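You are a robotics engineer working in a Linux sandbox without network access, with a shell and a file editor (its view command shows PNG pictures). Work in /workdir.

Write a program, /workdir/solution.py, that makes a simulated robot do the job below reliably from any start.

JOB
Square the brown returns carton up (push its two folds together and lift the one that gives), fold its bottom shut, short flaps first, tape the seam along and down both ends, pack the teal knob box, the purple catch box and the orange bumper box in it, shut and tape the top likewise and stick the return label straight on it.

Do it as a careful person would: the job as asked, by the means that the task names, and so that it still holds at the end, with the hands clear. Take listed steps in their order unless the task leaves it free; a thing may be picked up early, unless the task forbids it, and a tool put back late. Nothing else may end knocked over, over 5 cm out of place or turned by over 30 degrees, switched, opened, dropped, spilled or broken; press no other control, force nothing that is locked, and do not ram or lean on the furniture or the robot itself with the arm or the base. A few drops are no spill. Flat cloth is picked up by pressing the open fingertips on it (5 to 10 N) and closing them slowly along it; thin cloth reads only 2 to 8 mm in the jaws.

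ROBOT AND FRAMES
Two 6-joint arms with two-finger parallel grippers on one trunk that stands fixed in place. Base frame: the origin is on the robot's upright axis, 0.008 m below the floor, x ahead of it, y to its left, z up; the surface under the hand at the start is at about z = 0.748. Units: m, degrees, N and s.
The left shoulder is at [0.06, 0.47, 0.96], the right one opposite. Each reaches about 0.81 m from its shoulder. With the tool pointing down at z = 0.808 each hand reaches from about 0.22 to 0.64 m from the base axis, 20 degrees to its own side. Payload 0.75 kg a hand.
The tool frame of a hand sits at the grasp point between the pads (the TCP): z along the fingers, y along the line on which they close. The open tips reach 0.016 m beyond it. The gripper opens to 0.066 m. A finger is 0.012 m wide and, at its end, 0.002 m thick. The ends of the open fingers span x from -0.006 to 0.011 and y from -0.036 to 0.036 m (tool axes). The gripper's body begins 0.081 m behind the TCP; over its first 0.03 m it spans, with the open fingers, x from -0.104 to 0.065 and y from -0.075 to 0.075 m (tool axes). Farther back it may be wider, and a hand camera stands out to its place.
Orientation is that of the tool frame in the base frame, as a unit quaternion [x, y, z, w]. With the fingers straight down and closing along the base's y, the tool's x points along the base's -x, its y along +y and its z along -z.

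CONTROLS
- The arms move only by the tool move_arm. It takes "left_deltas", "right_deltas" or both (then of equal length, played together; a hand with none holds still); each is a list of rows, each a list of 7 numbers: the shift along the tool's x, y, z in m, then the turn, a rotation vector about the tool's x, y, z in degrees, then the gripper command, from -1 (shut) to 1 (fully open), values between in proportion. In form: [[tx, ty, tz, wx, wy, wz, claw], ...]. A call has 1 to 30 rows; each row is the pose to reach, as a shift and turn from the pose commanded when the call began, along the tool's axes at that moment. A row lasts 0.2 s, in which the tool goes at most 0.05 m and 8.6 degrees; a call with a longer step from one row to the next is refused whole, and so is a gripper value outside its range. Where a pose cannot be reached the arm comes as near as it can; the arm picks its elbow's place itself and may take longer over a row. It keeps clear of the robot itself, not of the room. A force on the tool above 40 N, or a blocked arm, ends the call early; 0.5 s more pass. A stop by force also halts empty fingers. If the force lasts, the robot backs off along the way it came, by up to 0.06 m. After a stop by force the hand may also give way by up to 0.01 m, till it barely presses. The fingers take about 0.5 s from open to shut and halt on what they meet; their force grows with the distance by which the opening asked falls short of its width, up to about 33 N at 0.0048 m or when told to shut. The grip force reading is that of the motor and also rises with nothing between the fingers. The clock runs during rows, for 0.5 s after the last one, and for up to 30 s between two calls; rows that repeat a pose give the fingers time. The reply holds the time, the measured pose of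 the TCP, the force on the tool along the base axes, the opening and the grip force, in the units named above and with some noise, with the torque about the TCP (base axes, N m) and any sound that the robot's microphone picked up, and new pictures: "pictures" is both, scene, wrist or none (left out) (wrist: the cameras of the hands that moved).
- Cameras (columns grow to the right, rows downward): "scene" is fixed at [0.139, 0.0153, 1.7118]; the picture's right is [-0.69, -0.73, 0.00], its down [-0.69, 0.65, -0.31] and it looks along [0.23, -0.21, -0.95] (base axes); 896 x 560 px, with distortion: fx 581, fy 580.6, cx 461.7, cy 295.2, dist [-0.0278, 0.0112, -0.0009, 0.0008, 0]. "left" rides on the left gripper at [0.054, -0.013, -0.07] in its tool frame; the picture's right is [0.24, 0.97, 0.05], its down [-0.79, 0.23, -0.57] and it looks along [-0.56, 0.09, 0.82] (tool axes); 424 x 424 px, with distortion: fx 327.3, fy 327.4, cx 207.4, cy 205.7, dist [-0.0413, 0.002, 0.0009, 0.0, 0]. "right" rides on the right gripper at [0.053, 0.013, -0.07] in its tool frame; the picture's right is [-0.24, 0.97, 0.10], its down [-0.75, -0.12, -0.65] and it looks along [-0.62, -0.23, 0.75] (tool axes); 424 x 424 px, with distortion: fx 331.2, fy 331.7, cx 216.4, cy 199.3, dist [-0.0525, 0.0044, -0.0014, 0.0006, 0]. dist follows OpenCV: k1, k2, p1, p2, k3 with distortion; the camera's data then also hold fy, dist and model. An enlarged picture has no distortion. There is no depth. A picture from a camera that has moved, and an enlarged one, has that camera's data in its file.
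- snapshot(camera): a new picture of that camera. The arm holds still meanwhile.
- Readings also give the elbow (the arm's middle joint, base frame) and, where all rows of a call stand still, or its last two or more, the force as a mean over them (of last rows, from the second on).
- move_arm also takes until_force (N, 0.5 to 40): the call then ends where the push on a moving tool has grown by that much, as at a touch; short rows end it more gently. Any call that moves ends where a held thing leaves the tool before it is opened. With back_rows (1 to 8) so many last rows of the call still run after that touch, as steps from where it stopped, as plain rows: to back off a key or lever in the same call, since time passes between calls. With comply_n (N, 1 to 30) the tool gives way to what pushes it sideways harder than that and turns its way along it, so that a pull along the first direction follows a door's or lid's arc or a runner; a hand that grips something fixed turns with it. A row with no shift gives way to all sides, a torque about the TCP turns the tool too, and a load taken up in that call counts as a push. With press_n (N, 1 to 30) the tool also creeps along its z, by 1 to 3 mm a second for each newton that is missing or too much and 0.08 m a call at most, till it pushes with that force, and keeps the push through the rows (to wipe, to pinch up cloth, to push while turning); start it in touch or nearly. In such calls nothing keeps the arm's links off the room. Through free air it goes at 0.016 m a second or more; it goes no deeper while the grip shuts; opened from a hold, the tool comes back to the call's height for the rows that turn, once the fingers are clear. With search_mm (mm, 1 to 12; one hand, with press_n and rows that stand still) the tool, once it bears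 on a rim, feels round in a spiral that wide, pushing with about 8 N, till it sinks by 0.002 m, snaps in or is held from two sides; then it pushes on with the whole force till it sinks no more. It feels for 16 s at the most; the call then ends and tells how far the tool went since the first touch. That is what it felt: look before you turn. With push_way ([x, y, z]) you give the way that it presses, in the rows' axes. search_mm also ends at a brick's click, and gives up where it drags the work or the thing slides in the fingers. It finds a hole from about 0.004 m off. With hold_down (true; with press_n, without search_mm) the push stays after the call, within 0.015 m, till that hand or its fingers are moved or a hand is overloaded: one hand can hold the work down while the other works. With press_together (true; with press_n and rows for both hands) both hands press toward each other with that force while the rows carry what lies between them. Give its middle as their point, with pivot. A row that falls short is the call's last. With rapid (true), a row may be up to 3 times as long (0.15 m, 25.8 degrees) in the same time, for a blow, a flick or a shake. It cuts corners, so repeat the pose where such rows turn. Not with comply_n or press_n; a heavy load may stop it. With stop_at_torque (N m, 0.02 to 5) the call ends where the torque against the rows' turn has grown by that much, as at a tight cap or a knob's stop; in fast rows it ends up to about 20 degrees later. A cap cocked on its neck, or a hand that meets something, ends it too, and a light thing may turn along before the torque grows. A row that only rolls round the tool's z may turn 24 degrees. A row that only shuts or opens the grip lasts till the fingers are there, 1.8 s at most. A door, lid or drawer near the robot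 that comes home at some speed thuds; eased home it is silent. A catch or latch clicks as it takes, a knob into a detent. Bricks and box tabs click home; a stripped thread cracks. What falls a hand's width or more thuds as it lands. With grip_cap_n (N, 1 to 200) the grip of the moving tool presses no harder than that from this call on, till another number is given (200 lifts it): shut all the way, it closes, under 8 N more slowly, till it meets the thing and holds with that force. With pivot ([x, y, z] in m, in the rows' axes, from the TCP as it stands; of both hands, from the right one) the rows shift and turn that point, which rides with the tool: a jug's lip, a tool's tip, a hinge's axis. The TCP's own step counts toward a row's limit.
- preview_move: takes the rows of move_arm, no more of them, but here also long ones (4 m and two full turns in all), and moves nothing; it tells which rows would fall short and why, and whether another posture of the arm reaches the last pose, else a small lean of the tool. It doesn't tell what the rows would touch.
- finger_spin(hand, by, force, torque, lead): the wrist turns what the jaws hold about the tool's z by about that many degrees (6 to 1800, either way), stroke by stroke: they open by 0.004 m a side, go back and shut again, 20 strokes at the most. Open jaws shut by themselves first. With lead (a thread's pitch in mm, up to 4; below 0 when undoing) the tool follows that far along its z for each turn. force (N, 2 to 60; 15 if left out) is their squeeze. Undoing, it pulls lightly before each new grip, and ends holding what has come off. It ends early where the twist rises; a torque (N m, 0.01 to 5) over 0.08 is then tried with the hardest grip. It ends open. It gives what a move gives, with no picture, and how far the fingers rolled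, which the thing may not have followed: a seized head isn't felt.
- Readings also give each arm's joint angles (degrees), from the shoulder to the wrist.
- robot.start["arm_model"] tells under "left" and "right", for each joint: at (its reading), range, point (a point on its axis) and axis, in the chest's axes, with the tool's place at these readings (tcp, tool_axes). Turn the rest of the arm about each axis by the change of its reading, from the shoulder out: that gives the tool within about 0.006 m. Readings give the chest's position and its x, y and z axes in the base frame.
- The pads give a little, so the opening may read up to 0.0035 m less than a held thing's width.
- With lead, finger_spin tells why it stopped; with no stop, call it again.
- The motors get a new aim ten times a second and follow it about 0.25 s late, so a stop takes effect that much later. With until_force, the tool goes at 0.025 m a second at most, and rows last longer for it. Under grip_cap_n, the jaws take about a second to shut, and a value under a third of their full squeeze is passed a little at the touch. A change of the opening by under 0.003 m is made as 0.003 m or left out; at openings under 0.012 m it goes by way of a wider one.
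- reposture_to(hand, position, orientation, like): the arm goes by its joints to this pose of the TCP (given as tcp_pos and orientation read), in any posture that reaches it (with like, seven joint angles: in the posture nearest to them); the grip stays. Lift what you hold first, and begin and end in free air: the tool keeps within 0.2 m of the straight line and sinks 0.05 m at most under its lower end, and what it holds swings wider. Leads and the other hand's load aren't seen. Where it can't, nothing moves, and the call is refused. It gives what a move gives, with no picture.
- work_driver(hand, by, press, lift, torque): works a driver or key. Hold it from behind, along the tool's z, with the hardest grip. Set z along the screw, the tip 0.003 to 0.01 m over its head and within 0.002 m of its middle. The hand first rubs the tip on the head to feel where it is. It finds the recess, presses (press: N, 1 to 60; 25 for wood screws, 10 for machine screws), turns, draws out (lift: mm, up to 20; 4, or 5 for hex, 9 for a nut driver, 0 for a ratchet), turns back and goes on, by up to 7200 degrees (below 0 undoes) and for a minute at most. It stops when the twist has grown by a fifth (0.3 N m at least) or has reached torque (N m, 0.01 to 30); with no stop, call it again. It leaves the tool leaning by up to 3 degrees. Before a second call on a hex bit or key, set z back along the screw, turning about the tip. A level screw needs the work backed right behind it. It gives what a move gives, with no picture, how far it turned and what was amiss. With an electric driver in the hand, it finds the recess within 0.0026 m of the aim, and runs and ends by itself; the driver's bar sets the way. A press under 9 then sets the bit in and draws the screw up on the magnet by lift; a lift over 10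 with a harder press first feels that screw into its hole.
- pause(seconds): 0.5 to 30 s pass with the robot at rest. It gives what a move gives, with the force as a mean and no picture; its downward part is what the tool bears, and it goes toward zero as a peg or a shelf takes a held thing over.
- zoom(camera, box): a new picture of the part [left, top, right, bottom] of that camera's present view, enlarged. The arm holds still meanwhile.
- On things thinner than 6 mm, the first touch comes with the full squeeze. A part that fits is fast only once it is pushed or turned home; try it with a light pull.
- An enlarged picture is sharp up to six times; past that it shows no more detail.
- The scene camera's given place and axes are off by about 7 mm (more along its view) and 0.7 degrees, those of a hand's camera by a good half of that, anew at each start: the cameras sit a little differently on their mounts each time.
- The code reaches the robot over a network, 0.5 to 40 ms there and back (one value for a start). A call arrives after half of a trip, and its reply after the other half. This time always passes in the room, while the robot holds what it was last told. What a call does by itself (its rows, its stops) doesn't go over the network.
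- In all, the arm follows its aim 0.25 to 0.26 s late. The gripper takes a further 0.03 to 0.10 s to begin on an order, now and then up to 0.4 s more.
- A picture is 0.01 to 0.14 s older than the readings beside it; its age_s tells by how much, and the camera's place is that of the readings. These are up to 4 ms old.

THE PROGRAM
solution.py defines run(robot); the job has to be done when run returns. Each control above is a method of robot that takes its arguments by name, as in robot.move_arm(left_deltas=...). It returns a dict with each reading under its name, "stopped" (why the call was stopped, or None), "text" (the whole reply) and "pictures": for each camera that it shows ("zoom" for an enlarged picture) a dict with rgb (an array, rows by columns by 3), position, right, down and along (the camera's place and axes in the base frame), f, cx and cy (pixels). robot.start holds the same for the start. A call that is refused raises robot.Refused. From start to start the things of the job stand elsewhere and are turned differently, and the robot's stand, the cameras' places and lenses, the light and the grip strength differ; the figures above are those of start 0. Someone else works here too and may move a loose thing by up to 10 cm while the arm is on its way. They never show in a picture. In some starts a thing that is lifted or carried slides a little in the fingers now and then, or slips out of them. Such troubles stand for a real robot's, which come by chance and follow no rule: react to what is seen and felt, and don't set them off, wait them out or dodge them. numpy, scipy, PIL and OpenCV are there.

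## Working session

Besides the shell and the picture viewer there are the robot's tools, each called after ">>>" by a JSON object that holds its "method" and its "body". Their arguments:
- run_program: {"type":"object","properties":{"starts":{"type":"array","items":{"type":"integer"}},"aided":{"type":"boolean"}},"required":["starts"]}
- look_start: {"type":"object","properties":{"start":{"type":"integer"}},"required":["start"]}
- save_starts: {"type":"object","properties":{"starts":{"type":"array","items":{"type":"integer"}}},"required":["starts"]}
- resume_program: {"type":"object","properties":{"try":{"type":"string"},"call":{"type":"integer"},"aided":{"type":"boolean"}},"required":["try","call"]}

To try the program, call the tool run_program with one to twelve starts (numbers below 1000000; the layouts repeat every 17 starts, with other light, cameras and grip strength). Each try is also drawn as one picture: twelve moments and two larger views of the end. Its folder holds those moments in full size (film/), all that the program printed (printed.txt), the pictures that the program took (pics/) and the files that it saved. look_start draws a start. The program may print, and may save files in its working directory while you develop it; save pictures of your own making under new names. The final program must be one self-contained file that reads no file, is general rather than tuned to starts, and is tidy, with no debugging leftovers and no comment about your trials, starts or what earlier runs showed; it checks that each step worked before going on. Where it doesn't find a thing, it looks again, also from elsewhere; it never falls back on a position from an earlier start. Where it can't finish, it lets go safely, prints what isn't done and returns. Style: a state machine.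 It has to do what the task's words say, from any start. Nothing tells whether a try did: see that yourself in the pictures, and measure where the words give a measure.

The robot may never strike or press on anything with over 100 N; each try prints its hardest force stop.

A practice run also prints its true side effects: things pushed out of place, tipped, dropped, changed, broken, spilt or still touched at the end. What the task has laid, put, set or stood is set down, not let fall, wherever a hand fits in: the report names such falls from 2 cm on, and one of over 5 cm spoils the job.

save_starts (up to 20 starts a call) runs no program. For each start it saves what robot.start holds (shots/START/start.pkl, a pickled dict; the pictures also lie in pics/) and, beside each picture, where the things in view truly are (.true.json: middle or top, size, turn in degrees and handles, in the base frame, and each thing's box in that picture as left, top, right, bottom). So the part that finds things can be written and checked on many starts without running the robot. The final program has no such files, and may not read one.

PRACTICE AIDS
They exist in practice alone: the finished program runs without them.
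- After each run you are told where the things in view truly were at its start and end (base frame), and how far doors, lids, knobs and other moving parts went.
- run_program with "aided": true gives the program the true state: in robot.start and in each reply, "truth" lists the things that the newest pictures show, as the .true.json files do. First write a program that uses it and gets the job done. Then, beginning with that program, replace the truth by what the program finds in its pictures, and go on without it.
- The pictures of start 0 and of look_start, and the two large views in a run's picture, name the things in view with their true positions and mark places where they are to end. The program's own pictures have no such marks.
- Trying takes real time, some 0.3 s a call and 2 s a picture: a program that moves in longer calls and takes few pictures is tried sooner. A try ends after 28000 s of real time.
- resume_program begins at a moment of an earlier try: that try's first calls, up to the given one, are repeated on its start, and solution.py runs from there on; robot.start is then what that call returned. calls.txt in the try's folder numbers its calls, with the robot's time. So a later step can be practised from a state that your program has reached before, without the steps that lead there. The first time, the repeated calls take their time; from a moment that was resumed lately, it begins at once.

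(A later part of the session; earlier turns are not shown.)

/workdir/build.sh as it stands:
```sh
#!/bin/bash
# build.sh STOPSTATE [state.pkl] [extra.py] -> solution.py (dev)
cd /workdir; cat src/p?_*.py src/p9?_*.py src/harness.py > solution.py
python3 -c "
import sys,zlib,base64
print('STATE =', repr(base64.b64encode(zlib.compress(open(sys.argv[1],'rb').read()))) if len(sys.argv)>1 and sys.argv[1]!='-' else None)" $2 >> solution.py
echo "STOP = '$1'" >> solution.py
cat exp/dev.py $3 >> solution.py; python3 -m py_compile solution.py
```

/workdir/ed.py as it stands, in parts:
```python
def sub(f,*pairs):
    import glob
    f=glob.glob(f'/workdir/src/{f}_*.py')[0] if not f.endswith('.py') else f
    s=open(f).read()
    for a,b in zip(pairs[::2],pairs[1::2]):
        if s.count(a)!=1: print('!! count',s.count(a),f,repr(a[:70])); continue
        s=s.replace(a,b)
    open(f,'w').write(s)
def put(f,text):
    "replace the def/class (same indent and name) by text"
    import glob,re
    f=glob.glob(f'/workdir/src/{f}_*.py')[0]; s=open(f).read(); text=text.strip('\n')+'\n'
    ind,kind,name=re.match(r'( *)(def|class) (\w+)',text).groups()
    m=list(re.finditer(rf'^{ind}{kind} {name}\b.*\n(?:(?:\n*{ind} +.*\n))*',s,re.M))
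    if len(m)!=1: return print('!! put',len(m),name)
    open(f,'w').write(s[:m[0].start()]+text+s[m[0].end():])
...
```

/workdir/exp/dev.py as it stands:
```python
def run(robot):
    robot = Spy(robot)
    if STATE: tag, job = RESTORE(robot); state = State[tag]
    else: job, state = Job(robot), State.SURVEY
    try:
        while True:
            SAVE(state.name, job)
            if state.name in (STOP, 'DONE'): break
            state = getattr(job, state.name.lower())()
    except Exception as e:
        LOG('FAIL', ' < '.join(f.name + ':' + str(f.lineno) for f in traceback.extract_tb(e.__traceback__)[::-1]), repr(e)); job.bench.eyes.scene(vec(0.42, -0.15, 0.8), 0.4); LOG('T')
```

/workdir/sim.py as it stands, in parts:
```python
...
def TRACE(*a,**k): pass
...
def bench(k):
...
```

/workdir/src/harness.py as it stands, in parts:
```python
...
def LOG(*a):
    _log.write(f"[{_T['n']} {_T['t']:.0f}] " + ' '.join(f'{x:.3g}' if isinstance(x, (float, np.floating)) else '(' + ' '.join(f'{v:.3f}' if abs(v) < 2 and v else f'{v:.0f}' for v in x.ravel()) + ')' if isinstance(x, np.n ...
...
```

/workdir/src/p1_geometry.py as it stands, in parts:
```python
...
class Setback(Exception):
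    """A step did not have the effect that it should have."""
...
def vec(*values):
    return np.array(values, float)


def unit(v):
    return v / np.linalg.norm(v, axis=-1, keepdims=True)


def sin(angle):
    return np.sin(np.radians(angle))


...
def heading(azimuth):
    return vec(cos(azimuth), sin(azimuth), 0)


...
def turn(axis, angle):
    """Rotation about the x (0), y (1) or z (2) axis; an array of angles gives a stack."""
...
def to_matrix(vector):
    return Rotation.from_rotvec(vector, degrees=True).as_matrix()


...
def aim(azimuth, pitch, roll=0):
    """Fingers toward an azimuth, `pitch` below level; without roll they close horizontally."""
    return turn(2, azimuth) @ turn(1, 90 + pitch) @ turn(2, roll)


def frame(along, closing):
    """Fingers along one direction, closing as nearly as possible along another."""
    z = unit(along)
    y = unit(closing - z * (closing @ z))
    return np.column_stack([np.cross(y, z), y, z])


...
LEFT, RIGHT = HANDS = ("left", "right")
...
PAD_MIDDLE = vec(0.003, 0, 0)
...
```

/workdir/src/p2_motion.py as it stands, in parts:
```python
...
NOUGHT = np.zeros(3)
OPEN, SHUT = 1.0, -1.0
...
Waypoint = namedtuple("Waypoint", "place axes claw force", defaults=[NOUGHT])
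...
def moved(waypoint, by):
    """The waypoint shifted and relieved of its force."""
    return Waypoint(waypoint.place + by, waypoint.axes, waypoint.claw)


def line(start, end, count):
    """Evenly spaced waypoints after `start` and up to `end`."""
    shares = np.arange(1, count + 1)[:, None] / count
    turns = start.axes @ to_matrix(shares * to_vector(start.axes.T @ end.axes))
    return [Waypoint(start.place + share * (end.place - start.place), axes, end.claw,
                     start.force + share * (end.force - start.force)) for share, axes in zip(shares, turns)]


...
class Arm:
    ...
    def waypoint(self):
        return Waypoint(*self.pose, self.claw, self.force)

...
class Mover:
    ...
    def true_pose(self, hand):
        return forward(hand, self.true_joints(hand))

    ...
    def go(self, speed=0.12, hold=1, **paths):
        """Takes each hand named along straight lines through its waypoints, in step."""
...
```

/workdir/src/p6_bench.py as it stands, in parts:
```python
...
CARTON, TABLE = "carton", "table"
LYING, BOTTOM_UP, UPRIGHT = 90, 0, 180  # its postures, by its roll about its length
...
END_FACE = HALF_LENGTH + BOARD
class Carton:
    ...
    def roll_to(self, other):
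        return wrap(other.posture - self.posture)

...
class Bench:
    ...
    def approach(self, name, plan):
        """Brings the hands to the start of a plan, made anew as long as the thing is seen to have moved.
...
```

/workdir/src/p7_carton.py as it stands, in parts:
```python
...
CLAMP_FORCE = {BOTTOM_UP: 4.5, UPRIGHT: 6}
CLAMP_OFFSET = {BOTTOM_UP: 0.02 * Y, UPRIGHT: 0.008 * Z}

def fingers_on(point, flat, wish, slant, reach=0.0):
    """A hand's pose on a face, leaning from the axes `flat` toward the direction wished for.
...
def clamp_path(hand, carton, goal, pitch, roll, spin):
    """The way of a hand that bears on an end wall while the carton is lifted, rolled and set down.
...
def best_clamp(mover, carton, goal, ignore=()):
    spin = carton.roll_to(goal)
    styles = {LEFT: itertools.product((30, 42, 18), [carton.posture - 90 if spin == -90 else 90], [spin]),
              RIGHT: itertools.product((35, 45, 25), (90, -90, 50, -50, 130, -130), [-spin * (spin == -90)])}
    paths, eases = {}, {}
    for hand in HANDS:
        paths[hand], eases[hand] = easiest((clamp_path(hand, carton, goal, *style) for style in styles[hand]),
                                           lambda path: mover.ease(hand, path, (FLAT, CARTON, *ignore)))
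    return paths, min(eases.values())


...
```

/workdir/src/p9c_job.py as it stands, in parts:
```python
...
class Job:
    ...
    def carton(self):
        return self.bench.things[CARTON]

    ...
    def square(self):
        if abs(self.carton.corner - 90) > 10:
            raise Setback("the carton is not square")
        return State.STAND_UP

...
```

```bash
cd /workdir && sed -n 1,60p src/p5_things.py; cat src/p9_tape.py src/p9b_label.py
```

```text
# ---------------------------------------------------------------- the things of the job
# A thing's parameters begin with x, y, yaw and the height of what it rests on.

BOARD = 0.0035
HALF_LENGTH, HALF_WIDTH, HALF_HEIGHT = 0.11, 0.075, 0.0507  # of the carton, between its creases
FLAP = 0.075
FOLD_HEIGHT = 0.0087  # of the flat carton's upper crease

LABEL_HALF, LABEL_HEIGHT = vec(0.057, 0.038, 0.0002), 0.075
FEEDER = Slab(vec(0.0295, 0, 0.0372), np.eye(3), vec(0.0545, 0.06, 0.0372))  # from under the label's middle
LEAFLET = Slab(turn(1, -62) @ vec(0.1485, 0, -0.001), turn(1, -62), vec(0.1485, 0.21, 0.001))  # from its foot

# The tape gun's frame: x runs to its nose and z along its roller.
GUN_HALF_THICKNESS = 0.029
GUN_HANDLE = Slab(vec(-0.093, -0.017, 0), np.eye(3), vec(0.06, 0.011, 0.015))
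GUN_ROLL, GUN_ROLLER = vec(0.036, 0.009, 0), vec(0.141, -0.051, 0)
ROLL_RADIUS, ROLLER_RADIUS = 0.054, 0.012


def pose_of(params):
    return params[[0, 1, 3]], turn(2, params[2])


def flat_shape():
    """The flat carton, from the middle of its lower long wall."""
    left, slit, right = -HALF_LENGTH, 2 * HALF_WIDTH - HALF_LENGTH, 2 * HALF_WIDTH + HALF_LENGTH
    low, high, edge = 2 * BOARD, FOLD_HEIGHT + BOARD, HALF_HEIGHT + FLAP
    lines = [((left, -HALF_HEIGHT, low), (left, HALF_HEIGHT, low), 10), ((right, -edge, high), (right, edge, high), 22)]
    for side in (-1, 1):
        lines += [((slit, side * edge, high), (right, side * edge, high), 18),
                  ((left, side * edge, BOARD), (slit, side * edge, BOARD), 10),
                  ((left, side * HALF_HEIGHT, BOARD), (left, side * edge, BOARD), 6),
                  ((slit, side * HALF_HEIGHT, high), (slit, side * edge, high), 10),
                  ((slit - BOARD, side * HALF_HEIGHT, high), (slit - BOARD, side * edge, high), 10)]
    body = Slab(vec(HALF_WIDTH, 0, 0), np.eye(3), vec(HALF_WIDTH + HALF_LENGTH, edge, BOARD))
    return assemble([line_outline(vec(*a), vec(*b), n) for a, b, n in lines] + [solid(body)])


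def feeder_shape():
    label = Slab(LABEL_HEIGHT * Z, np.eye(3), LABEL_HALF)
    return assemble([sheet_outline(label, (20, 14)), slab_outline(FEEDER, (8, 8, 5))])


def gun_shape():
    parts = [slab_outline(GUN_HANDLE, (16, 3, 4))]
    for side in (-Z, Z):
        parts += [ring_outline(GUN_ROLL + 0.024 * side, ROLL_RADIUS, 36),
                  ring_outline(GUN_ROLL + 0.0255 * side, 0.038, 28),
                  ring_outline(GUN_ROLLER + 0.026 * side, ROLLER_RADIUS, 16)]
    for centre, radius, half in ((GUN_ROLL, ROLL_RADIUS, 0.024), (GUN_ROLLER, ROLLER_RADIUS, 0.026)):
        parts += [solid(Slab(centre, turn(2, angle), vec(0.96 * radius, 0.255 * radius, half)))
                  for angle in range(0, 180, 30)]
    return assemble(parts)


GUN_SHAPE = gun_shape()


def rigid(shape):
    return lambda params: assemble([shape], *pose_of(params))
# ---------------------------------------------------------------- taping

GUN_WEIGHT, GUN_GRIP_PITCH = 4.4, 55
GUN_GRIP = vec(-0.066, -0.017, -0.014)  # where the fingertips take the handle
GUN_BALLS = np.array([(x, -0.017, 0, 0.02) for x in (-0.135, -0.1, -0.065, -0.03)]
                     + [(*(GUN_ROLL + 0.028 * heading(way)), 0.032) for way in range(0, 360, 72)]
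                     + [(0.11, -0.033, 0, 0.022)] + [(*(GUN_ROLLER + z * Z), 0.015) for z in (-0.016, 0.016)])
WALL = END_FACE + ROLLER_RADIUS
TAPE_DOWN = 0.055


class Grip:
    """How the gun sits in the right hand, in which it swings until its handle meets the camera.

    params: its slide along and across the handle, its sideways play and the fingers' pitch to it.
    """

    def __init__(self, params=vec(0, 0, 0, 26)):
        self.params = params
        self.axes = aim(0, params[3]).T @ turn(2, params[2])
        self.origin = -self.axes @ (GUN_GRIP + vec(params[0], 0, params[1]))

    @property
    def cargo(self):
        return Cargo(GUN, GUN_WEIGHT, np.c_[self.origin + GUN_BALLS[:, :3] @ self.axes.T, GUN_BALLS[:, 3]],
                     self.origin, self.origin + self.axes @ GUN_ROLLER, self.axes[:, 2])

    def roller_at(self, carton, along, up, lean, push=0, press=0):
        """The hand's waypoint with the roller's axis at a place on the carton and the gun leaning back."""
        nose = sin(lean) * carton.along - cos(lean) * Z
        axes = np.column_stack([nose, np.cross(nose, carton.across), -carton.across]) @ self.axes.T
        return Waypoint(carton.top(along, 0, up) - axes @ self.cargo.nose, axes, SHUT,
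                        push * carton.along - press * Z)

    def path(self, carton, stations):
        return [self.roller_at(carton, *station) for station in stations]


# The roller's stations (along, up, lean, push along, press down): up the far end and onto the
# seam, on along it, and in a second, overlapping strip to the near end and down it.
UP_FAR_END = [(WALL + 0.035, -0.03, 0), (WALL + 0.02, -TAPE_DOWN, 0), (WALL, -TAPE_DOWN, 0), (WALL, -TAPE_DOWN, 0, -4.5),
              (WALL, -TAPE_DOWN, 0, -4.5), (WALL, -0.004, 3, -4.5), (WALL + 0.002, 0, 4)]
ONTO_SEAM = [(WALL - 0.003, 0.02, 7), (0.104, 0.018, 8), (0.1, ROLLER_RADIUS, 8, 0, 9), (0.03, ROLLER_RADIUS, 8, 0, 9)]
ALONG_SEAM = [(0.03, ROLLER_RADIUS, 8, 0, 9), (-0.04, ROLLER_RADIUS, -3, 0, 9), (-0.04, 0.035, -3)]
TO_NEAR_END = [(-0.04, 0.06, 38), (-0.04, ROLLER_RADIUS, 40), (-0.04, ROLLER_RADIUS, 40, 0, 6),
               (-0.105, ROLLER_RADIUS, 56, 0, 6), (-0.112, 0.018, 58)]
DOWN_NEAR_END = [(-WALL - 0.008, 0.01, 56), (-WALL - 0.008, -0.01, 58), (-WALL, -0.01, 58, 5.5), (-WALL, -0.01, 58, 5.5),
                 (-WALL, -TAPE_DOWN - 0.005, 58, 5.5), (-WALL - 0.02, -TAPE_DOWN, 56)]
FIRST_STRIP, SECOND_STRIP = UP_FAR_END + ONTO_SEAM + ALONG_SEAM, TO_NEAR_END + DOWN_NEAR_END


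def flap_hold_path(carton, pitch):
    """The open left fingertips come down on both long flaps and press them shut."""
    axes = aim(carton.yaw - 12, pitch)
    return [Waypoint(carton.top(-0.07, 0, up), axes, claw, -press * Z) for up, claw, press in
            ((0.1, OPEN, 0), (0.045, OPEN, 0), (0.025, 0.6, 5), (0.004, 0.5, 13))]


def side_hold_path(carton, pitch):
    """The left fingertips press on the carton's top beside the seam."""
    down = Waypoint(carton.top(-0.01, 0.058, 0.006), aim(carton.yaw - 50, pitch), -0.3, -11 * Z)
    return [moved(down, 0.06 * Z + 0.02 * carton.across), moved(down, 0.01 * Z), down]


def best_left_hold(mover, carton, make, pitches):
    return easiest((make(carton, pitch) for pitch in pitches), lambda path: mover.ease(LEFT, path, (FLAT, CARTON)))


def work_spot(bench, posture):
    """The carton in its next posture, at the place where setting it down and taping it are easiest."""
    mover, grip = bench.mover, Grip()

    def rate(carton):
        eases = [bench.room([carton.footprint], (GUN, LABEL, GUIDE)) / 0.02, (carton.params[0] - bench.edge - 0.085) / 0.04,
                 max(bench.room([carton.footprint], BOXES) / 0.01, 0.5),
                 best_left_hold(mover, carton, flap_hold_path, (45, 38, 30))[1],
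                 best_left_hold(mover, carton, side_hold_path, (30, 22))[1]]
        mover.arms[RIGHT].cargo = grip.cargo
        eases += [mover.ease(RIGHT, grip.path(carton, strip), (CARTON, *BOXES)) for strip in (FIRST_STRIP, SECOND_STRIP)]
        mover.arms[RIGHT].cargo = EMPTY
        SPOT(carton.params[:3], np.round(eases, 1).tolist())
        return min(eases) + 0.1 * np.mean(np.minimum(eases, 1))

    spots = [(SHOULDER[RIGHT] + reach * heading(way), way - 82)
             for reach in np.arange(0.41, 0.52, 0.015) for way in range(30, 56, 3)]
    goals = [Carton(posture, vec(*spot[:2], yaw, bench.table, 90, 0, 0, 0, 0)) for spot, yaw in spots]
    ratings = {goal: rate(goal) for goal in goals}
    return easiest(sorted(goals, key=ratings.get, reverse=True)[:14],
                   lambda goal: min(ratings[goal], best_clamp(mover, bench.things[CARTON], goal, BOXES)[1]))[0]


def gun_path(params):
    """From above and behind the gun's handle to the grip on it."""
    origin, axes = pose_of(params)
    grip = Waypoint(origin + axes @ GUN_GRIP + GUN_HALF_THICKNESS * Z, aim(params[2], GUN_GRIP_PITCH), 0.5)
    back = -0.045 * grip.axes[:, 2]
    return [moved(grip, back + 0.07 * Z), moved(grip, back), grip]


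def check_gun_held(mover):
    if not holding(mover, RIGHT, 2 * GUN_HANDLE.half[1]):
        raise Setback("the tape gun is not in the fingers")


def take_gun(bench):
    mover = bench.mover
    mover.go(0.07, 2, **bench.approach(GUN, lambda: {RIGHT: gun_path(bench.things[GUN].params)}))
    mover.grip(RIGHT, SHUT, 4, grip_cap_n=200)
    check_gun_held(mover)
    mover.arms[RIGHT].cargo = Grip().cargo
    del mover.obstacles[GUN]
    mover.shift(0.08, right=0.15 * Z)
    check_gun_held(mover)


def return_gun(bench):
    mover = bench.mover
    path = gun_path(bench.things[GUN].params)
    down = path[-1]._replace(claw=SHUT)
    mover.travel(right=[moved(down, 0.15 * Z), down])
    mover.go(0.07, 2, right=[down])
    mover.arms[RIGHT].cargo = EMPTY
    mover.grip(RIGHT, path[-1].claw)
    mover.go(right=path[::-1])
    bench.note(GUN)
    bench.look(GUN, [RIGHT])


def sighted_grip(bench, grip):
    """How the gun now sits in the hand, as the scene camera and the left hand's camera show it."""
    place, axes = bench.mover.true_pose(RIGHT)
    views = [bench.eyes.scene(place + axes @ (grip.origin + grip.axes @ GUN_ROLL), 0.16), bench.eyes.wrist(LEFT)]
    DUMP("grip", views, pose=(place, axes), others=bench.others(GUN))

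    def model(params):
        return assemble([GUN_SHAPE], place + axes @ Grip(params).origin, axes @ Grip(params).axes)

    fitter = Fitter(model, views, bench.others(GUN))
    variants = [grip.params + (slide, 0, play, pitch) for slide in (-0.008, 0, 0.008)
                for play in (-4, 0, 4) for pitch in range(-6, 19, 2)]
    fit = fitter.refine(fitter.search(variants)[0], vec(0.006, 0.002, 3, 4))
    LOG("grip", fit, fitter.support(fit))
    return Grip(fit) if fitter.support(fit) > 0.2 else grip


def roll(bench, grip, stations, speed=0.04):
    """Runs the roller through its stations; returns how often the tape was heard coming off."""
    bench.mover.sounds.clear()
    bench.mover.go(speed, 2, right=grip.path(bench.things[CARTON], stations))
    TRACE(bench.mover, bench, True, bench.things[CARTON].top())
    check_gun_held(bench.mover)
    return bench.mover.sounds.count("rip")


def tape_seam(bench):
    mover, grip = bench.mover, Grip()
    mover.travel(hold=3, right=grip.path(bench.things[CARTON], FIRST_STRIP))
    grip = sighted_grip(bench, grip)
    hold = bench.approach(CARTON, lambda: {LEFT: best_left_hold(mover, bench.things[CARTON], flap_hold_path, (45, 38))[0]})[LEFT]
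    mover.go(0.05, 2, left=hold)
    bench.note(CARTON, bench.things[CARTON].with_flaps(LONG_FLAPS, 88))
    carton = bench.look(CARTON, [], flaps=LONG_FLAPS)
    LOG("far", roll(bench, grip, UP_FAR_END), "onto", roll(bench, grip, ONTO_SEAM))
    side = best_left_hold(mover, carton, side_hold_path, (30, 22))[0]
    mover.go(0.08, left=[moved(hold[-1], 0.04 * Z), *side])
    LOG("along", roll(bench, grip, ALONG_SEAM))
    mover.travel(hold=3, right=grip.path(carton, SECOND_STRIP))
    grip = sighted_grip(bench, grip)
    LOG("to near", roll(bench, grip, TO_NEAR_END), "near", roll(bench, grip, DOWN_NEAR_END))
    mover.go(0.08, left=side[::-1])
    bench.look(CARTON, [LEFT], flaps=LONG_FLAPS)


# ---------------------------------------------------------------- the label

LABEL_GRIP = vec(-0.046, 0.026, 0)  # from its middle: the corner that overhangs the feeder


def label_pick_path(params):
    origin, axes = pose_of(params)
    grip = Waypoint(origin + axes @ LABEL_GRIP + LABEL_HEIGHT * Z, aim(params[2] - 50, 25, 90), -0.2)
    back = -0.03 * heading(params[2] - 50)
    return [moved(grip, 1.5 * back + 0.08 * Z), moved(grip, back), grip]


def take_label(bench):
    mover = bench.mover
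    mover.go(0.05, 2, **bench.approach(LABEL, lambda: {LEFT: label_pick_path(bench.things[LABEL].params)}))
    mover.grip(LEFT, SHUT, 3, grip_cap_n=200)
    mover.shift(0.035, left=0.1 * Z - 0.025 * heading(bench.things[LABEL].params[2]))
    mover.arms[LEFT].cargo = Cargo(LABEL, 0, np.array([(-0.02, -0.02, 0.05, 0.06)]))
    TRACE(mover, bench, True, mover.arms[LEFT].pose[0])


def stick_label(bench):
    mover = bench.mover

    def plan():
        carton = bench.things[CARTON]
        low = Waypoint(carton.top(-0.046, 0.051, 0.022), aim(carton.yaw - 50, 0, 90), SHUT)
        press = Waypoint(carton.top(0.04, 0.025), aim(carton.yaw + 110, 50), -0.5, -6 * Z)
        return {LEFT: [moved(low, 0.1 * Z), low], RIGHT: [moved(press, 0.1 * Z - 0.1 * carton.across), moved(press, 0.03 * Z), press]}

    paths = bench.approach(CARTON, plan)
    carton = bench.things[CARTON]
    for hand in HANDS:
        mover.go(0.05, 2, **{hand: paths[hand]})
        TRACE(mover, bench, True, carton.top())
    mover.grip(LEFT, -0.5)
    mover.arms[LEFT].cargo = EMPTY
    mover.shift(0.04, left=-0.04 * heading(carton.yaw - 50))
    mover.shift(left=0.08 * Z + 0.08 * carton.across, right=0.03 * Z)
    TRACE(mover, bench, True, carton.top())
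```

```bash
cd /workdir && sed -n 60,191p src/p5_things.py; cat src/p8_boxes.py
```

```text
    return lambda params: assemble([shape], *pose_of(params))


def scaled_box(size):
    """The model of a small box, whose fifth parameter scales its usual size."""
    return lambda params: assemble([slab_outline(Slab(size * params[4] / 2 * Z, np.eye(3), size * params[4] / 2),
                                                 (8, 5, 3))], *pose_of(params))


def tint(rgb, hue):
    """From 0 to 1, how strongly pixels have a hue, given by its middle and width."""
    hsv = cv2.cvtColor(rgb.astype(np.float32), cv2.COLOR_RGB2HSV)
    return np.exp(-(wrap(hsv[..., 0] - hue[0]) / hue[1]) ** 4) * hsv[..., 1] ** 3 * (hsv[..., 2] > 40)


def colour_patches(rgb, hue, allowed):
    """Masks round the middles of the three clearest box-sized patches of a hue."""
    colour = cv2.morphologyEx(tint(rgb, hue) * allowed, cv2.MORPH_CLOSE, np.ones((15, 15)))
    colour = cv2.GaussianBlur(colour, None, 8) - cv2.GaussianBlur(colour, None, 16)
    peaks = np.argsort(-colour * (colour == cv2.dilate(colour, np.ones((21, 21)))), axis=None)[:3]
    rows, columns = np.indices(colour.shape)
    return [np.hypot(rows - row, columns - column) < 7 for row, column in zip(*np.unravel_index(peaks, colour.shape))]


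class Thing:
    """Something on the table: its model, where it was last seen and how it is found.

    `top` is the height of its plainest edges, `yaws` the ways it may be turned, `hue` its
    colour if it is told by that, and `least_x` the least x at which it is looked for.
    """

    def __init__(self, name, model, top, yaws, hue=None, least_x=0.17):
        self.name, self.model, self.top, self.yaws, self.hue, self.least_x = name, model, top, yaws, hue, least_x
        self.params = None

    @property
    def pose(self):
        return pose_of(self.params)

    @property
    def outline(self):
        return self.model(self.params)

    @property
    def slabs(self):
        return self.outline.slabs

    def guesses(self, views, table, others):
        """Likely parameters, from sliding the outline over the whole table at each yaw."""
        plan = plan_view(views, table + self.top)
        field = cv2.resize(edge_field(plan, 1), None, fx=0.5, fy=0.5, interpolation=cv2.INTER_AREA)
        spots = level_grid(PLAN_LOW - 0.0015, (1, 1), table, 0.003)[:field.shape[0], :field.shape[1]]
        allowed, scale = spots[..., 0] > self.least_x, 1
        for slab in others:
            allowed &= distance_to(slab, spots) > 0.008
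        if self.params is not None:
            allowed &= np.linalg.norm(spots - self.pose[0], axis=2) < 0.3
            scale = self.params[4]
        areas = colour_patches(plan.rgb[::2, ::2], self.hue, allowed) if self.hue else [allowed]
        peaks = []
        for yaw in self.yaws:
            outline = self.model(vec(0, 0, yaw, 0, scale))
            level = (abs(outline.points[:, 2] - self.top) < 0.012) & (abs(outline.tangents[:, 2]) < 0.95)
            reach = math.ceil(abs(outline.points[level, :2]).max() / 0.003)
            down, across, _ = outline.tangents[level].T
            kernel = np.zeros((2 * reach + 1, 2 * reach + 1, 2), np.float32)
            rows, columns = (outline.points[level, :2] / 0.003 + reach).round().astype(int).T
            kernel[rows, columns] = np.c_[across ** 2 - down ** 2, 2 * across * down]
            scores = sum(cv2.filter2D(field[..., i], -1, kernel[..., i]) for i in (0, 1))
            for area in areas:
                best = np.unravel_index(np.where(area, scores, -np.inf).argmax(), scores.shape)
                peaks.append((scores[best], vec(*spots[best][:2], yaw, table, scale)))
        guesses = []
        for _, guess in sorted(peaks, key=lambda peak: -peak[0]):
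            if all(np.linalg.norm((guess - other)[:3] / (0.015, 0.015, 8)) > 1 for other in guesses):
                guesses.append(guess)
        return guesses[:4]

    def find(self, views, table, others):
        """Updates the parameters from the views; tells whether the thing was seen."""
        fitter = Fitter(self.model, views, others)
        leeway = vec(0.01, 0.01, 4, 0, 0.05 if self.hue and self.params is None else 0)
        enough = 0.42 if self.hue else 0.24
        fit = None if self.params is None else fitter.refine(self.params, leeway)
        if fit is None or fitter.support(fit) < 1.4 * enough:
            fits = [fitter.locate([guess], leeway, 0.02) for guess in self.guesses(views, table, others)]
            fit = max(fits + [fit] * (fit is not None), key=fitter.support)
        LOG("find", self.name, fit, fitter.support(fit))
        if fitter.support(fit) > enough:
            self.params = fit
        return self.params is fit


FLAT, GUN, LABEL, GUIDE = "flat carton", "tape gun", "return label", "leaflet"
TEAL, PURPLE, ORANGE = BOXES = ("teal knob box", "purple catch box", "orange bumper box")


def things_of_the_job():
    return {thing.name: thing for thing in (
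        Thing(FLAT, rigid(flat_shape()), 0.008, np.arange(-135, -44, 1.2)),
        Thing(GUN, rigid(assemble([GUN_SHAPE], GUN_HALF_THICKNESS * Z)), 0.052, range(-90, 91, 2)),
        Thing(LABEL, rigid(feeder_shape()), LABEL_HEIGHT, range(-60, 61, 3)),
        Thing(GUIDE, rigid(sheet_outline(LEAFLET, (12, 40))), 0.002, np.arange(-25, 26, 1.2), least_x=0.45),
        Thing(TEAL, scaled_box(vec(0.09, 0.052, 0.036)), 0.036, range(0, 180, 5), (178, 24)),
        Thing(PURPLE, scaled_box(vec(0.1, 0.05, 0.034)), 0.034, range(0, 180, 5), (278, 36)),
        Thing(ORANGE, scaled_box(vec(0.08, 0.045, 0.03)), 0.03, range(0, 180, 5), (27, 18)))}


def table_height(points):
    """The height under which most features lie on the table, the flat carton or the label."""
    heights = np.arange(0.72, 0.765, 0.0005)
    counts = [np.exp(-((points[:, 2] - level - heights[:, None]) / 0.002) ** 2).sum(1)
              for level in (0, FOLD_HEIGHT + BOARD, LABEL_HEIGHT)]
    return heights[np.sqrt(counts).sum(0).argmax()]


def table_edge(views, table, slabs):
    """The x of the table's near edge ahead of the right arm: the farthest strong line across."""
    plan = plan_view(views, table)
    tone = cv2.GaussianBlur(np.log(plan.rgb.astype(np.float32) + 25), None, 1.5)
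    shown = cv2.erode(plan.rgb.max(2), np.ones((15, 15)))
    contrasts = []
    for slant in np.arange(-0.2, 0.2, 0.01):
        lines = level_grid((0.16, -0.5), (0.42, 0.3), table, 0.004)
        lines[..., 0] += slant * (lines[..., 1] + 0.15)
        bare = (sample(shown, plan.project(lines)) > 0) & np.all([distance_to(s, lines) > 0.02 for s in slabs], axis=0)
        step = sample(tone, plan.project(lines + 0.004 * X)) - sample(tone, plan.project(lines - 0.004 * X))
        contrasts.append((np.minimum(np.linalg.norm(step, axis=2), 0.6) * bare).sum(1) / (bare.sum(1) + 30))
    contrast = np.max(contrasts, axis=0)
    return 0.16 + 0.004 * np.flatnonzero(contrast >= 0.75 * contrast.max())[-1]


# ---------------------------------------------------------------- moving and packing the boxes

# A hold on a box: the hand's azimuth from the box's length, its pitch and its roll.
TABLE_HOLDS = [(end, pitch, 0) for pitch in (90, 70, 55) for end in (0, 180)]
PACKING_HOLDS = [(0, 65, 0), (180, 65, 0)]
SLOT_OFFSET = 0.031


def box_waypoint(box, hold, params=None):
    """The open hand astride a box, a little beyond its middle if it leans."""
    body, = box.model(box.params if params is None else params).slabs
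    end, pitch, _ = hold
    local = (body.half[0] - 0.032) * (pitch < 70) * heading(end) + (body.half[2] - 0.015) * Z
    return Waypoint(body.centre + body.axes @ local, body.axes @ aim(*hold), OPEN)


def box_path(box, hold, height, params=None, claw=OPEN):
    astride = box_waypoint(box, hold, params)._replace(claw=claw)
    return [moved(astride, height * Z), moved(astride, 0.03 * Z), astride]


def hold_ease(mover, hand, box, hold, params=None):
    astride = box_waypoint(box, hold, params)
    return min(mover.ease(hand, [astride], (box.name, TABLE, FLAT, "unknown")) + 0.3,
               mover.ease(hand, [moved(astride, 0.02 * Z), moved(astride, 0.08 * Z)], (box.name,)))


def holding(mover, hand, width):
    return abs(mover.opening(hand) - width) < 0.006


def pick_box(bench, hand, box, choose_hold):
    """Grips a box and lifts it just clear of the others; returns the hold that it was given."""
    mover = bench.mover
    bench.approach(box.name, lambda: {hand: box_path(box, choose_hold(), 0.06)})
    hold = choose_hold()
    astride, (body,) = box_waypoint(box, hold), box.slabs
    mover.go(0.05, 2, **{hand: [moved(astride, 0.03 * Z), astride]})
    mover.grip(hand, SHUT, 6, grip_cap_n=14)
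    if not holding(mover, hand, 2 * body.half[1]):
        raise Setback(f"the {box.name} is not in the fingers")
    centres = body.centre + np.outer((-0.6, 0, 0.6), body.half[0] * body.axes[:, 0])
    local = (centres - astride.place) @ astride.axes
    mover.arms[hand].cargo = Cargo(box.name, 1, np.c_[local, [0.03] * 3], local[1])
    del mover.obstacles[box.name]
    mover.shift(0.08, **{hand: 0.048 * Z})
    return hold


def set_box_down(bench, hand, box, hold, params, clear):
    """Lowers the held box from a height to where `params` have it, and rises again."""
    mover = bench.mover
    width = 2 * box.slabs[0].half[1]
    down = box_waypoint(box, hold, params)._replace(claw=SHUT)
    if not holding(mover, hand, width):
        raise Setback(f"the {box.name} has slipped out")
    mover.go(0.06, 2, **{hand: [moved(down, clear * Z), down]})
    TRACE(mover, bench, True, down.place)
    mover.grip(hand, claw_for(width + 0.01), 3, grip_cap_n=200)
    mover.arms[hand].cargo, box.params = EMPTY, params
    bench.note(box.name)
    mover.shift(0.08, **{hand: clear * Z})


def shift_box(bench, box, suits):
    """Moves a box to the nearest free spot that `suits` rates as good."""
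    mover = bench.mover
    neighbours = bench.others(box.name)
    pick_ease = {(hand, hold): hold_ease(mover, hand, box, hold) for hand in HANDS for hold in TABLE_HOLDS}

    def best_way(params):
        return easiest((way for way, ease in pick_ease.items() if ease > 0),
                       lambda way: min(pick_ease[way], hold_ease(mover, way[0], box, way[1], params)))

    def rate(params):
        points = box.model(params).points
        inside = min(cv2.pointPolygonTest(bench.own_area, (float(x), float(y)), True) for x, y, _ in points[-4:])
        ease = min(1 + inside / 0.03, (points[:, 0].min() - bench.edge) / 0.01,
                   min(distance_to(slab, points).min() for slab in neighbours) / 0.012)
        return min(ease, suits(params), best_way(params)[1]) if ease > 0.2 and suits(params) > 0 else -9

    spots = level_grid((-0.21, -0.3), (0.22, 0.22), 0, 0.015).reshape(-1, 3)
    moves = sorted(((*spot[:2], by, 0, 0) for spot in spots for by in range(-90, 91, 30)),
                   key=lambda move: math.hypot(move[0], move[1], move[2] / 2000))
    goal, ease = easiest((box.params + move for move in moves), rate)
    LOG("shift", box.name, goal - box.params, ease, best_way(goal))
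    if ease < 0:
        raise Setback(f"there is no free spot for the {box.name}")
    hand = best_way(goal)[0][0]
    hold = pick_box(bench, hand, box, lambda: easiest(
        TABLE_HOLDS, lambda hold: min(hold_ease(mover, hand, box, hold, params) for params in (goal, None)))[0])
    mover.travel(**{hand: box_path(box, hold, 0.048, goal, SHUT)})
    set_box_down(bench, hand, box, hold, goal, 0.048)
    bench.park([hand])


def clear_boxes(bench, slabs):
    """Moves every box that reaches into the slabs out of them."""
    for name in BOXES:
        box = bench.things[name]

        def suits(params):
            return 0.3 + min(distance_to(slab, box.model(params).points).min() for slab in slabs) / 0.02

        if name in bench.mover.obstacles and suits(box.params) < 0.3:
            shift_box(bench, box, suits)


def slot_for(bench, box, hold):
    """Where a box goes: the first two across the carton's floor, the third on top of them."""
    carton = bench.things[CARTON]
    along = {TEAL: -SLOT_OFFSET, PURPLE: SLOT_OFFSET, ORANGE: 0}[box.name]
    floor = bench.table + 2 * BOARD + 0.003 + (box.name == ORANGE) * 2 * bench.things[TEAL].slabs[0].half[2]
    middle = carton.top(along, HALF_WIDTH - 0.009 - box.slabs[0].half[0])
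    return vec(*middle[:2], carton.yaw + 90 - hold[0], floor, box.params[4])


def pack_box(bench, box):
    mover = bench.mover

    def best_hold(params=None):
        return easiest(PACKING_HOLDS, lambda hold: hold_ease(mover, RIGHT, box, hold, params))

    if best_hold()[1] < 0.3:
        shift_box(bench, box, lambda params: best_hold(params)[1])
    hold = pick_box(bench, RIGHT, box, lambda: best_hold()[0])
    clear = bench.things[CARTON].top(up=FLAP + 0.025)[2] - slot_for(bench, box, hold)[3]
    bench.approach(CARTON, lambda: {RIGHT: box_path(box, hold, clear, slot_for(bench, box, hold), SHUT)})
    set_box_down(bench, RIGHT, box, hold, slot_for(bench, box, hold), clear)
```

```bash
cd /workdir && cat ed.py && python3 - <<'E'
from ed import *
put('p7','''def fingers_on(point, inward, wish, sense, slant=45):
    """The pose of shut fingers on a face, leaning from `inward` toward the direction wished for.

    Their tips only have a hold with the whole edge on the face, so they lean about that edge.
    """
    edge = unit(np.cross(inward, wish))
    along = to_matrix(edge * min(slant, math.degrees(math.acos(inward @ wish)))) @ inward
    axes = frame(along, sense * np.cross(along, edge))
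    return point - axes @ PAD_MIDDLE, axes
''')
put('p7','''def clamp_path(hand, carton, goal, pitch, sense):
    """The way of a hand that bears on an end wall while the carton is lifted, rolled and set down.

    The shut right fingers are a pivot. The open left ones drive the roll and keep the tube square.
    """
    spin, force = carton.roll_to(goal), CLAMP_FORCE[goal.posture]
    high = vec(*goal.centre[:2], goal.params[3] + 0.18)
    rolling_yaw = min(carton.yaw, -55)
    stations = [(carton.centre, carton.yaw, 0, 1), (vec(*carton.centre[:2], high[2] - 0.02), carton.yaw, 0, 0.7)]
    stations += [(high, rolling_yaw, share, 0) for share in np.linspace(0, 1, 9)]
    stations += [(high, (rolling_yaw + goal.yaw) / 2, 1, 0.4), (high - 0.02 * Z, goal.yaw, 1, 0.7),
                 (goal.centre + 0.002 * Z, goal.yaw, 1, 1)]
    path = []
    for centre, yaw, share, lean in stations:
        inward = heading(yaw + 180 * (hand == RIGHT))
        point = (centre - (END_FACE + 0.002) * inward
                 + turn(2, yaw) @ turn(0, (share - 1) * spin) @ CLAMP_OFFSET[goal.posture])
        if hand == RIGHT:
            path.append(Waypoint(*fingers_on(point, inward, aim(90, pitch)[:, 2], sense), SHUT, force * inward))
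        else:
            axes = aim(yaw, lean * pitch, 90 + share * spin)
            lead = 0.034 * sin(lean * pitch) * (goal.posture == UPRIGHT)
            path.append(Waypoint(point - lead * inward - axes @ PAD_MIDDLE, axes, OPEN, force * inward))
    first, last = (moved(waypoint, -0.02 * unit(waypoint.force)) for waypoint in (path[0], path[-1]))
    return [moved(first, 0.07 * Z - 0.02 * unit(path[0].force)), first, moved(path[0], NOUGHT), *path,
            moved(path[-1], NOUGHT), last, moved(last, 0.05 * Z - 0.01 * unit(path[-1].force))]
''')
sub('p7','''    styles = {LEFT: itertools.product((30, 42, 18), [carton.posture - 90 if spin == -90 else 90], [spin]),
              RIGHT: itertools.product((35, 45, 25), (90, -90, 50, -50, 130, -130), [-spin * (spin == -90)])}''',
'''    styles = {LEFT: itertools.product((12,) if goal.posture == BOTTOM_UP else (30, 42, 18), (1,)),
              RIGHT: itertools.product((35, 45, 25), (1, -1))}''','''    spin = carton.roll_to(goal)
    styles''','''    styles''', 'BOTTOM_UP: 0.02 * Y','BOTTOM_UP: 0.024 * Y')
E
./build.sh FOLD_SHORT runs/051_start0/state_063.pkl; cat dry.sh; ./dry.sh '[0]' | head -30
```

```text
def sub(f,*pairs):
    import glob
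    f=glob.glob(f'/workdir/src/{f}_*.py')[0] if not f.endswith('.py') else f
    s=open(f).read()
    for a,b in zip(pairs[::2],pairs[1::2]):
        if s.count(a)!=1: print('!! count',s.count(a),f,repr(a[:70])); continue
        s=s.replace(a,b)
    open(f,'w').write(s)
def put(f,text):
    "replace the def/class (same indent and name) by text"
    import glob,re
    f=glob.glob(f'/workdir/src/{f}_*.py')[0]; s=open(f).read(); text=text.strip('\n')+'\n'
    ind,kind,name=re.match(r'( *)(def|class) (\w+)',text).groups()
    m=list(re.finditer(rf'^{ind}{kind} {name}\b.*\n(?:(?:\n*{ind} +.*\n))*',s,re.M))
    if len(m)!=1: return print('!! put',len(m),name)
    open(f,'w').write(s[:m[0].start()]+text+s[m[0].end():])
def cut(f,name,ind=''):
    import glob,re
    f=glob.glob(f'/workdir/src/{f}_*.py')[0]; s=open(f).read()
    s,n=re.subn(rf'^{ind}(def|class) {name}\b.*\n(?:(?:\n*{ind} +.*\n))*\n*','',s,flags=re.M)
    if n!=1: print('!! cut',n,name)
    open(f,'w').write(s)
if __name__=='__main__':
    import sys,re,glob
    s=''.join(open(f).read() for f in sorted(glob.glob('/workdir/src/p[0-9]*.py')))
    for name in sys.argv[1:]:
        for m in re.finditer(rf'^( *)(?:def|class) {name}\b.*\n(?:(?:\n*\1 +.*\n))*',s,re.M): print(m.group(0))
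#!/bin/bash
cd /workdir; export OMP_NUM_THREADS=1 OPENBLAS_NUM_THREADS=1; L=${1:-LAYS}
python3 dry.py "$L[0::2]" > /tmp/o0 2>&1 & python3 dry.py "$L[1::2]" > /tmp/o1 2>&1; wait; cat /tmp/o0 /tmp/o1 | cut -c1-260
LAYOUT 0
    spot [  0.376  -0.186 -40.   ] [1.9, 2.3, 4.2, 0.9, 0.8, 0.4, 0.4]
    FAIL RETURN_GUN [] plan:254 < travel:279 < return_gun:120 < return_gun:91 Setback('there is no free path for the right arm')
    robot s 296 cpu 7
```

>>> {"method": "resume_program", "body": {"try": "051_start0", "call": 63, "aided": true}}

```text
start 0: the program ran to its end; ended at 169 s after 31 calls; force stops 0; side effects: none; picture: runs/057_start0/film.png
truly, at the start (base frame, m): brown returns carton middle [0.357, -0.201, 0.75], turned -76.0 degrees; teal knob box middle [0.276, 0.021, 0.766], turned 25.0 degrees; brown returns carton inside top [0.313, -0.212, 0.826], turned -76.0 degrees; purple catch box middle [0.389, 0.064, 0.765], turned 85.0 degrees; orange bumper box middle [0.256, 0.129, 0.763], turned 48.0 degrees; return label middle [0.53, 0.081, 0.823], turned -108.0 degrees; door panel middle [0.395, 0.228, 0.763], turned 4.0 degrees; door panel middle [0.26, 0.218, 0.763], turned 4.0 degrees; label feeder middle [0.554, 0.073, 0.785], turned -108.0 degrees; brown returns carton front bottom flap middle [0.27, -0.223, 0.75], turned to 0.0 degrees (shut 90.0, open 0.0); brown returns carton left bottom flap middle [0.266, -0.188, 0.756], turned to 0.0 degrees (shut 90.0, open 0.0); brown returns carton left wall middle [0.348, -0.167, 0.756], turned to 2.0 degrees (shut 90.0, open 0.0); brown returns carton back wall middle [0.393, -0.346, 0.759], turned to 178.0 degrees (shut 90.0, open 0.0); brown returns carton back bottom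 flap middle [0.307, -0.368, 0.759], turned to 0.0 degrees (shut 90.0, open 0.0); brown returns carton left top flap middle [0.43, -0.146, 0.756], turned to 0.0 degrees (shut 90.0, open 0.0); brown returns carton front top flap middle [0.443, -0.179, 0.75], turned to 0.0 degrees (shut 90.0, open 0.0)
truly, at the end (base frame, m): brown returns carton middle [0.376, -0.169, 0.75], turned -75.0 degrees; teal knob box middle [0.276, 0.021, 0.766], turned 25.0 degrees; purple catch box middle [0.389, 0.064, 0.765], turned 85.0 degrees; orange bumper box middle [0.256, 0.129, 0.763], turned 48.0 degrees; return label middle [0.53, 0.081, 0.823], turned -108.0 degrees; brown returns carton back bottom flap middle [0.308, -0.261, 0.885], turned to 0.8 degrees (shut 90.0, open 0.0); brown returns carton back wall middle [0.394, -0.239, 0.885], turned to 118.5 degrees (shut 90.0, open 0.0); brown returns carton right bottom flap middle [0.331, -0.333, 0.816], turned to -0.0 degrees (shut 90.0, open 0.0); brown returns carton back top flap middle [0.48, -0.216, 0.88], turned to 7.8 degrees (shut 90.0, open 0.0); brown returns carton right wall middle [0.413, -0.312, 0.817], turned to 61.5 degrees (shut 90.0, open 0.0); brown returns carton left bottom flap middle [0.275, -0.117, 0.818], turned to 0.0 degrees (shut 90.0, open 0.0); brown returns carton right top flap middle [0.496, -0.291, 0.816], turned to -1.6 degrees (shut 90.0, open 0.0); brown returns carton left wall middle [0.357, -0.096, 0.818], turned to 61.5 degrees (shut 90.0, open 0.0); brown returns carton left top flap middle [0.439, -0.075, 0.818], turned to 0.0 degrees (shut 90.0, open 0.0); brown returns carton front bottom flap middle [0.29, -0.192, 0.75], turned to 0.3 degrees (shut 90.0, open 0.0); door panel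 middle [0.26, 0.218, 0.763], turned 4.0 degrees
truly, parts that move: brown returns carton front bottom flap turns from 90 (shut) to 0 (open) degrees: 0 at the start, 0 to 0.3 on the way, 0.3 at the end; brown returns carton left bottom flap turns from 90 (shut) to 0 (open) degrees: 0 at the start, 0 to 0 on the way, 0 at the end; brown returns carton left wall turns from 90 (shut) to 0 (open) degrees: 2 at the start, 2 to 92.8 on the way, 61.5 at the end; brown returns carton back wall turns from 90 (shut) to 0 (open) degrees: 178 at the start, 87.2 to 178 on the way, 118.5 at the end; brown returns carton back bottom flap turns from 90 (shut) to 0 (open) degrees: 0 at the start, 0 to 4.2 on the way, 0.8 at the end; brown returns carton left top flap turns from 90 (shut) to 0 (open) degrees: 0 at the start, 0 to 0 on the way, 0 at the end; brown returns carton front top flap turns from 90 (shut) to 0 (open) degrees: 0 at the start, 0 to 0.6 on the way, 0.6 at the end; brown returns carton right bottom flap turns from 90 (shut) to 0 (open) degrees: 0 at the start, 0 to 0 on the way, -0 at the end
```

```bash
cd /workdir && ./L; ls runs/057_start0/pics | tr '\n' ' ' | cut -c1-900; cat P
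```

```text
## runs/057_start0
[63 131] ==== STATE STAND_UP
[63 131] spot (0.376 -0.186 -40 0.749)
[67 136] carton (0.353 -0.199 -78 0.749 93 0 0 0 0) 0.426 0.426 | LW=93 RW=93 [0.354, -0.196, 0.75] y-78.0 t0
[68 139] t err [0, 0, 0] [-1, 1, -1]
[70 141] T err [0, 1, 0] [-2, 2, 2] | LW=78 RW=78 [0.347, -0.17, 0.752] y-78.0 t0
[72 144] T err [-8, -5, -1] [-12, 15, 0] | LW=86 RW=86 [0.376, -0.17, 0.75] y-75.0 t0
[74 146] T err [-11, -6, 1] [-9, 15, 1] | LW=86 RW=86 [0.376, -0.17, 0.75] y-75.0 t0
[76 148] T err [-11, -7, 1] [-6, 16, 2] | LW=86 RW=86 [0.376, -0.17, 0.75] y-75.0 t0
[78 152] T err [17, 7, 3] [-16, 19, 1] | LW=85 RW=85 [0.376, -0.17, 0.75] y-75.0 t0
[80 153] T err [19, 0, 29] [-7, 22, 20] | BB=4 BT=22 LW=82 RW=82 [0.376, -0.169, 0.75] y-75.0 t0
[81 156] t err [0, 0, 0] [1, 0, -1]
[85 162] carton (0.362 -0.257 0.473 0.749 95 -3 6 -0.428 -1.512) 0.0685 0.0671 | BT=8 LW=62 RT=-2 RW=62 [0.376, -0.169, 0.75] y-75.0 t0
[89 165] carton (0.361 -0.258 0.687 0.749 95 -5 5 2 -1.008) 0.0742 0.0716 | BT=8 LW=62 RT=-2 RW=62 [0.376, -0.169, 0.75] y-75.0 t0
[93 168] carton (0.362 -0.259 2 0.749 94 -4 6 -3 -5) 0.0557 0.0686 | BT=8 LW=62 RT=-2 RW=62 [0.376, -0.169, 0.75] y-75.0 t0
[93 168] FAIL look:1271 < carry:1467 < set_up:1901 < stand_up:1929 < run:2057 Setback('the carton was not found')
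[94 168] T | BT=8 LW=62 RT=-2 RW=62 [0.376, -0.169, 0.75] y-75.0 t0
078_right.json 078_right.png 080_zoom.json 080_zoom.png 081_left.json 081_left.png 082_right.json 082_right.png 086_zoom.json 086_zoom.png 088_zoom.json 088_zoom.png 090_zoom.json 090_zoom.png 093_zoom.json 093_zoom.png 095_zoom.json 095_zoom.png 097_zoom.json 097_zoom.png 101_zoom.json 101_zoom.png 102_left.json 102_left.png 103_right.json 103_right.png 105_zoom.json 105_zoom.png 106_left.json 106_left.png 107_right.json 107_right.png 109_zoom.json 109_zoom.png 110_left.json 110_left.png 111_right.json 111_right.png 112_zoom.json 112_zoom.png 
#!/usr/bin/env python3
# P run cols width call...   montage of pictures by call number
import sys,glob,subprocess,re
R=sorted(glob.glob(f'runs/{sys.argv[1]}*'))[-1] if '_' in sys.argv[1] else sorted(glob.glob(f'runs/*_start{sys.argv[1]}'))[-1]
calls=[int(l.split()[0]) for l in open(R+'/calls.txt') if re.search('snapshot|zoom',l)]
F=sorted(f for f in glob.glob(R+'/pics/*.png') if '/000_' not in f); M=dict(zip(calls[::-1],F[::-1]))
subprocess.run(['./mont.py','v/a.jpg',*sys.argv[2:4],*[M[int(c)] for c in sys.argv[4:]]])
```

```bash
cd /workdir && ./P 0 3 500 65 70 72; sed -n 5,12p runs/057_start0/readings.txt
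```

```text
[71, [0.3368, -0.0623, 0.9475], [-5.0, 6.3, 4.3], 0.066, [0.3929, -0.2945, 0.9636], [-7.0, 0.2, 0.5], 0.0]
[73, [0.3519, -0.0598, 0.944], [-4.2, 6.8, 1.9], 0.066, [0.4124, -0.2909, 0.9572], [-6.9, -0.7, 1.1], 0.0]
[75, [0.36, -0.059, 0.9279], [-5.2, 6.9, 5.1], 0.066, [0.4215, -0.2888, 0.9416], [1.1, -0.6, 3.5], 0.0]
[77, [0.3062, -0.0782, 0.9141], [-0.8, 8.6, 4.2], 0.066, [0.4706, -0.2317, 0.92], [-9.9, -0.5, 1.4], 0.0]
[79, [0.3084, -0.0849, 0.9095], [0.1, 2.9, 14.6], 0.066, [0.479, -0.2299, 0.9074], [4.8, -0.7, 19.3], 0.0]
[81, [0.2666, -0.0653, 0.9322], [1.6, -9.8, -5.4], 0.066, [0.5097, -0.2701, 0.938], [1.0, 0.2, -5.7], 0.0]
[82, [0.3317, 0.0627, 1.1146], [0.6, -1.4, -4.6], 0.066, [0.3446, -0.3175, 1.0885], [7.4, 3.2, 2.4], 0.066]
[86, [0.3317, 0.0627, 1.1146], [0.2, -0.5, -5.5], 0.066, [0.3446, -0.3175, 1.0885], [7.3, 3.1, 2.7], 0.066]
```

View /workdir/v/a.jpg

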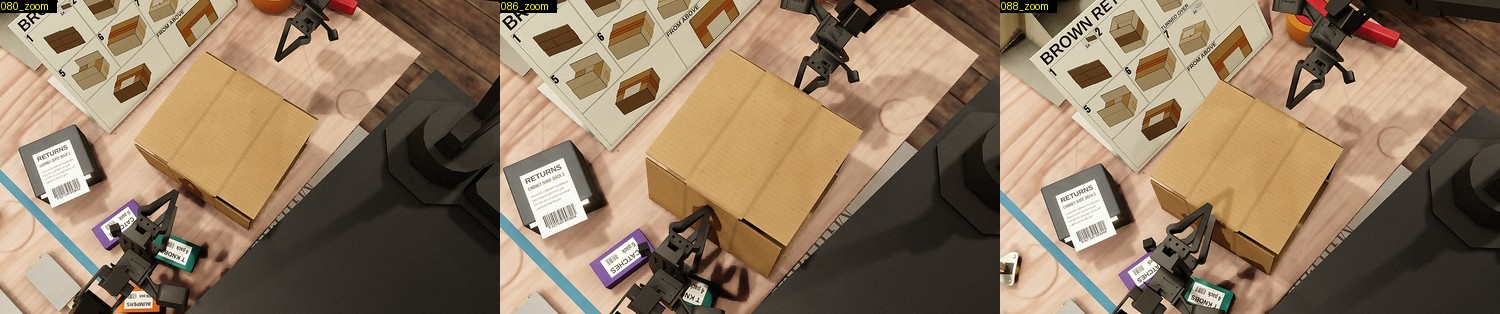

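```bash
cd /workdir && cat > exp/x.py <<'E'
def carry(bench, goal):
    paths = bench.approach(CARTON, lambda: best_clamp(bench.mover, bench.things[CARTON], goal)[0])
    m = bench.mover
    m.go(0.06, **{h: p[1:4] for h, p in paths.items()}); TRACE(m, bench, True)
    for i in (3, 4):
        L = {h: line(p[i], p[i+1], 6) for h, p in paths.items()}
        for k in range(6):
            m.go(0.08, **{h: [l[k]] for h, l in L.items()}); TRACE(m, bench, True)
            T = _T['truth']
            LOG('   L', m.true_pose(LEFT)[0] - T['c left wall']['centre'], 'R', m.true_pose(RIGHT)[0] - T['c right wall']['centre'], m.arms[LEFT].q.round(), m.arms[RIGHT].q.round())
    raise Setback('x')
E
./build.sh FOLD_SHORT runs/051_start0/state_063.pkl exp/x.py
```

```text
(no output)
```

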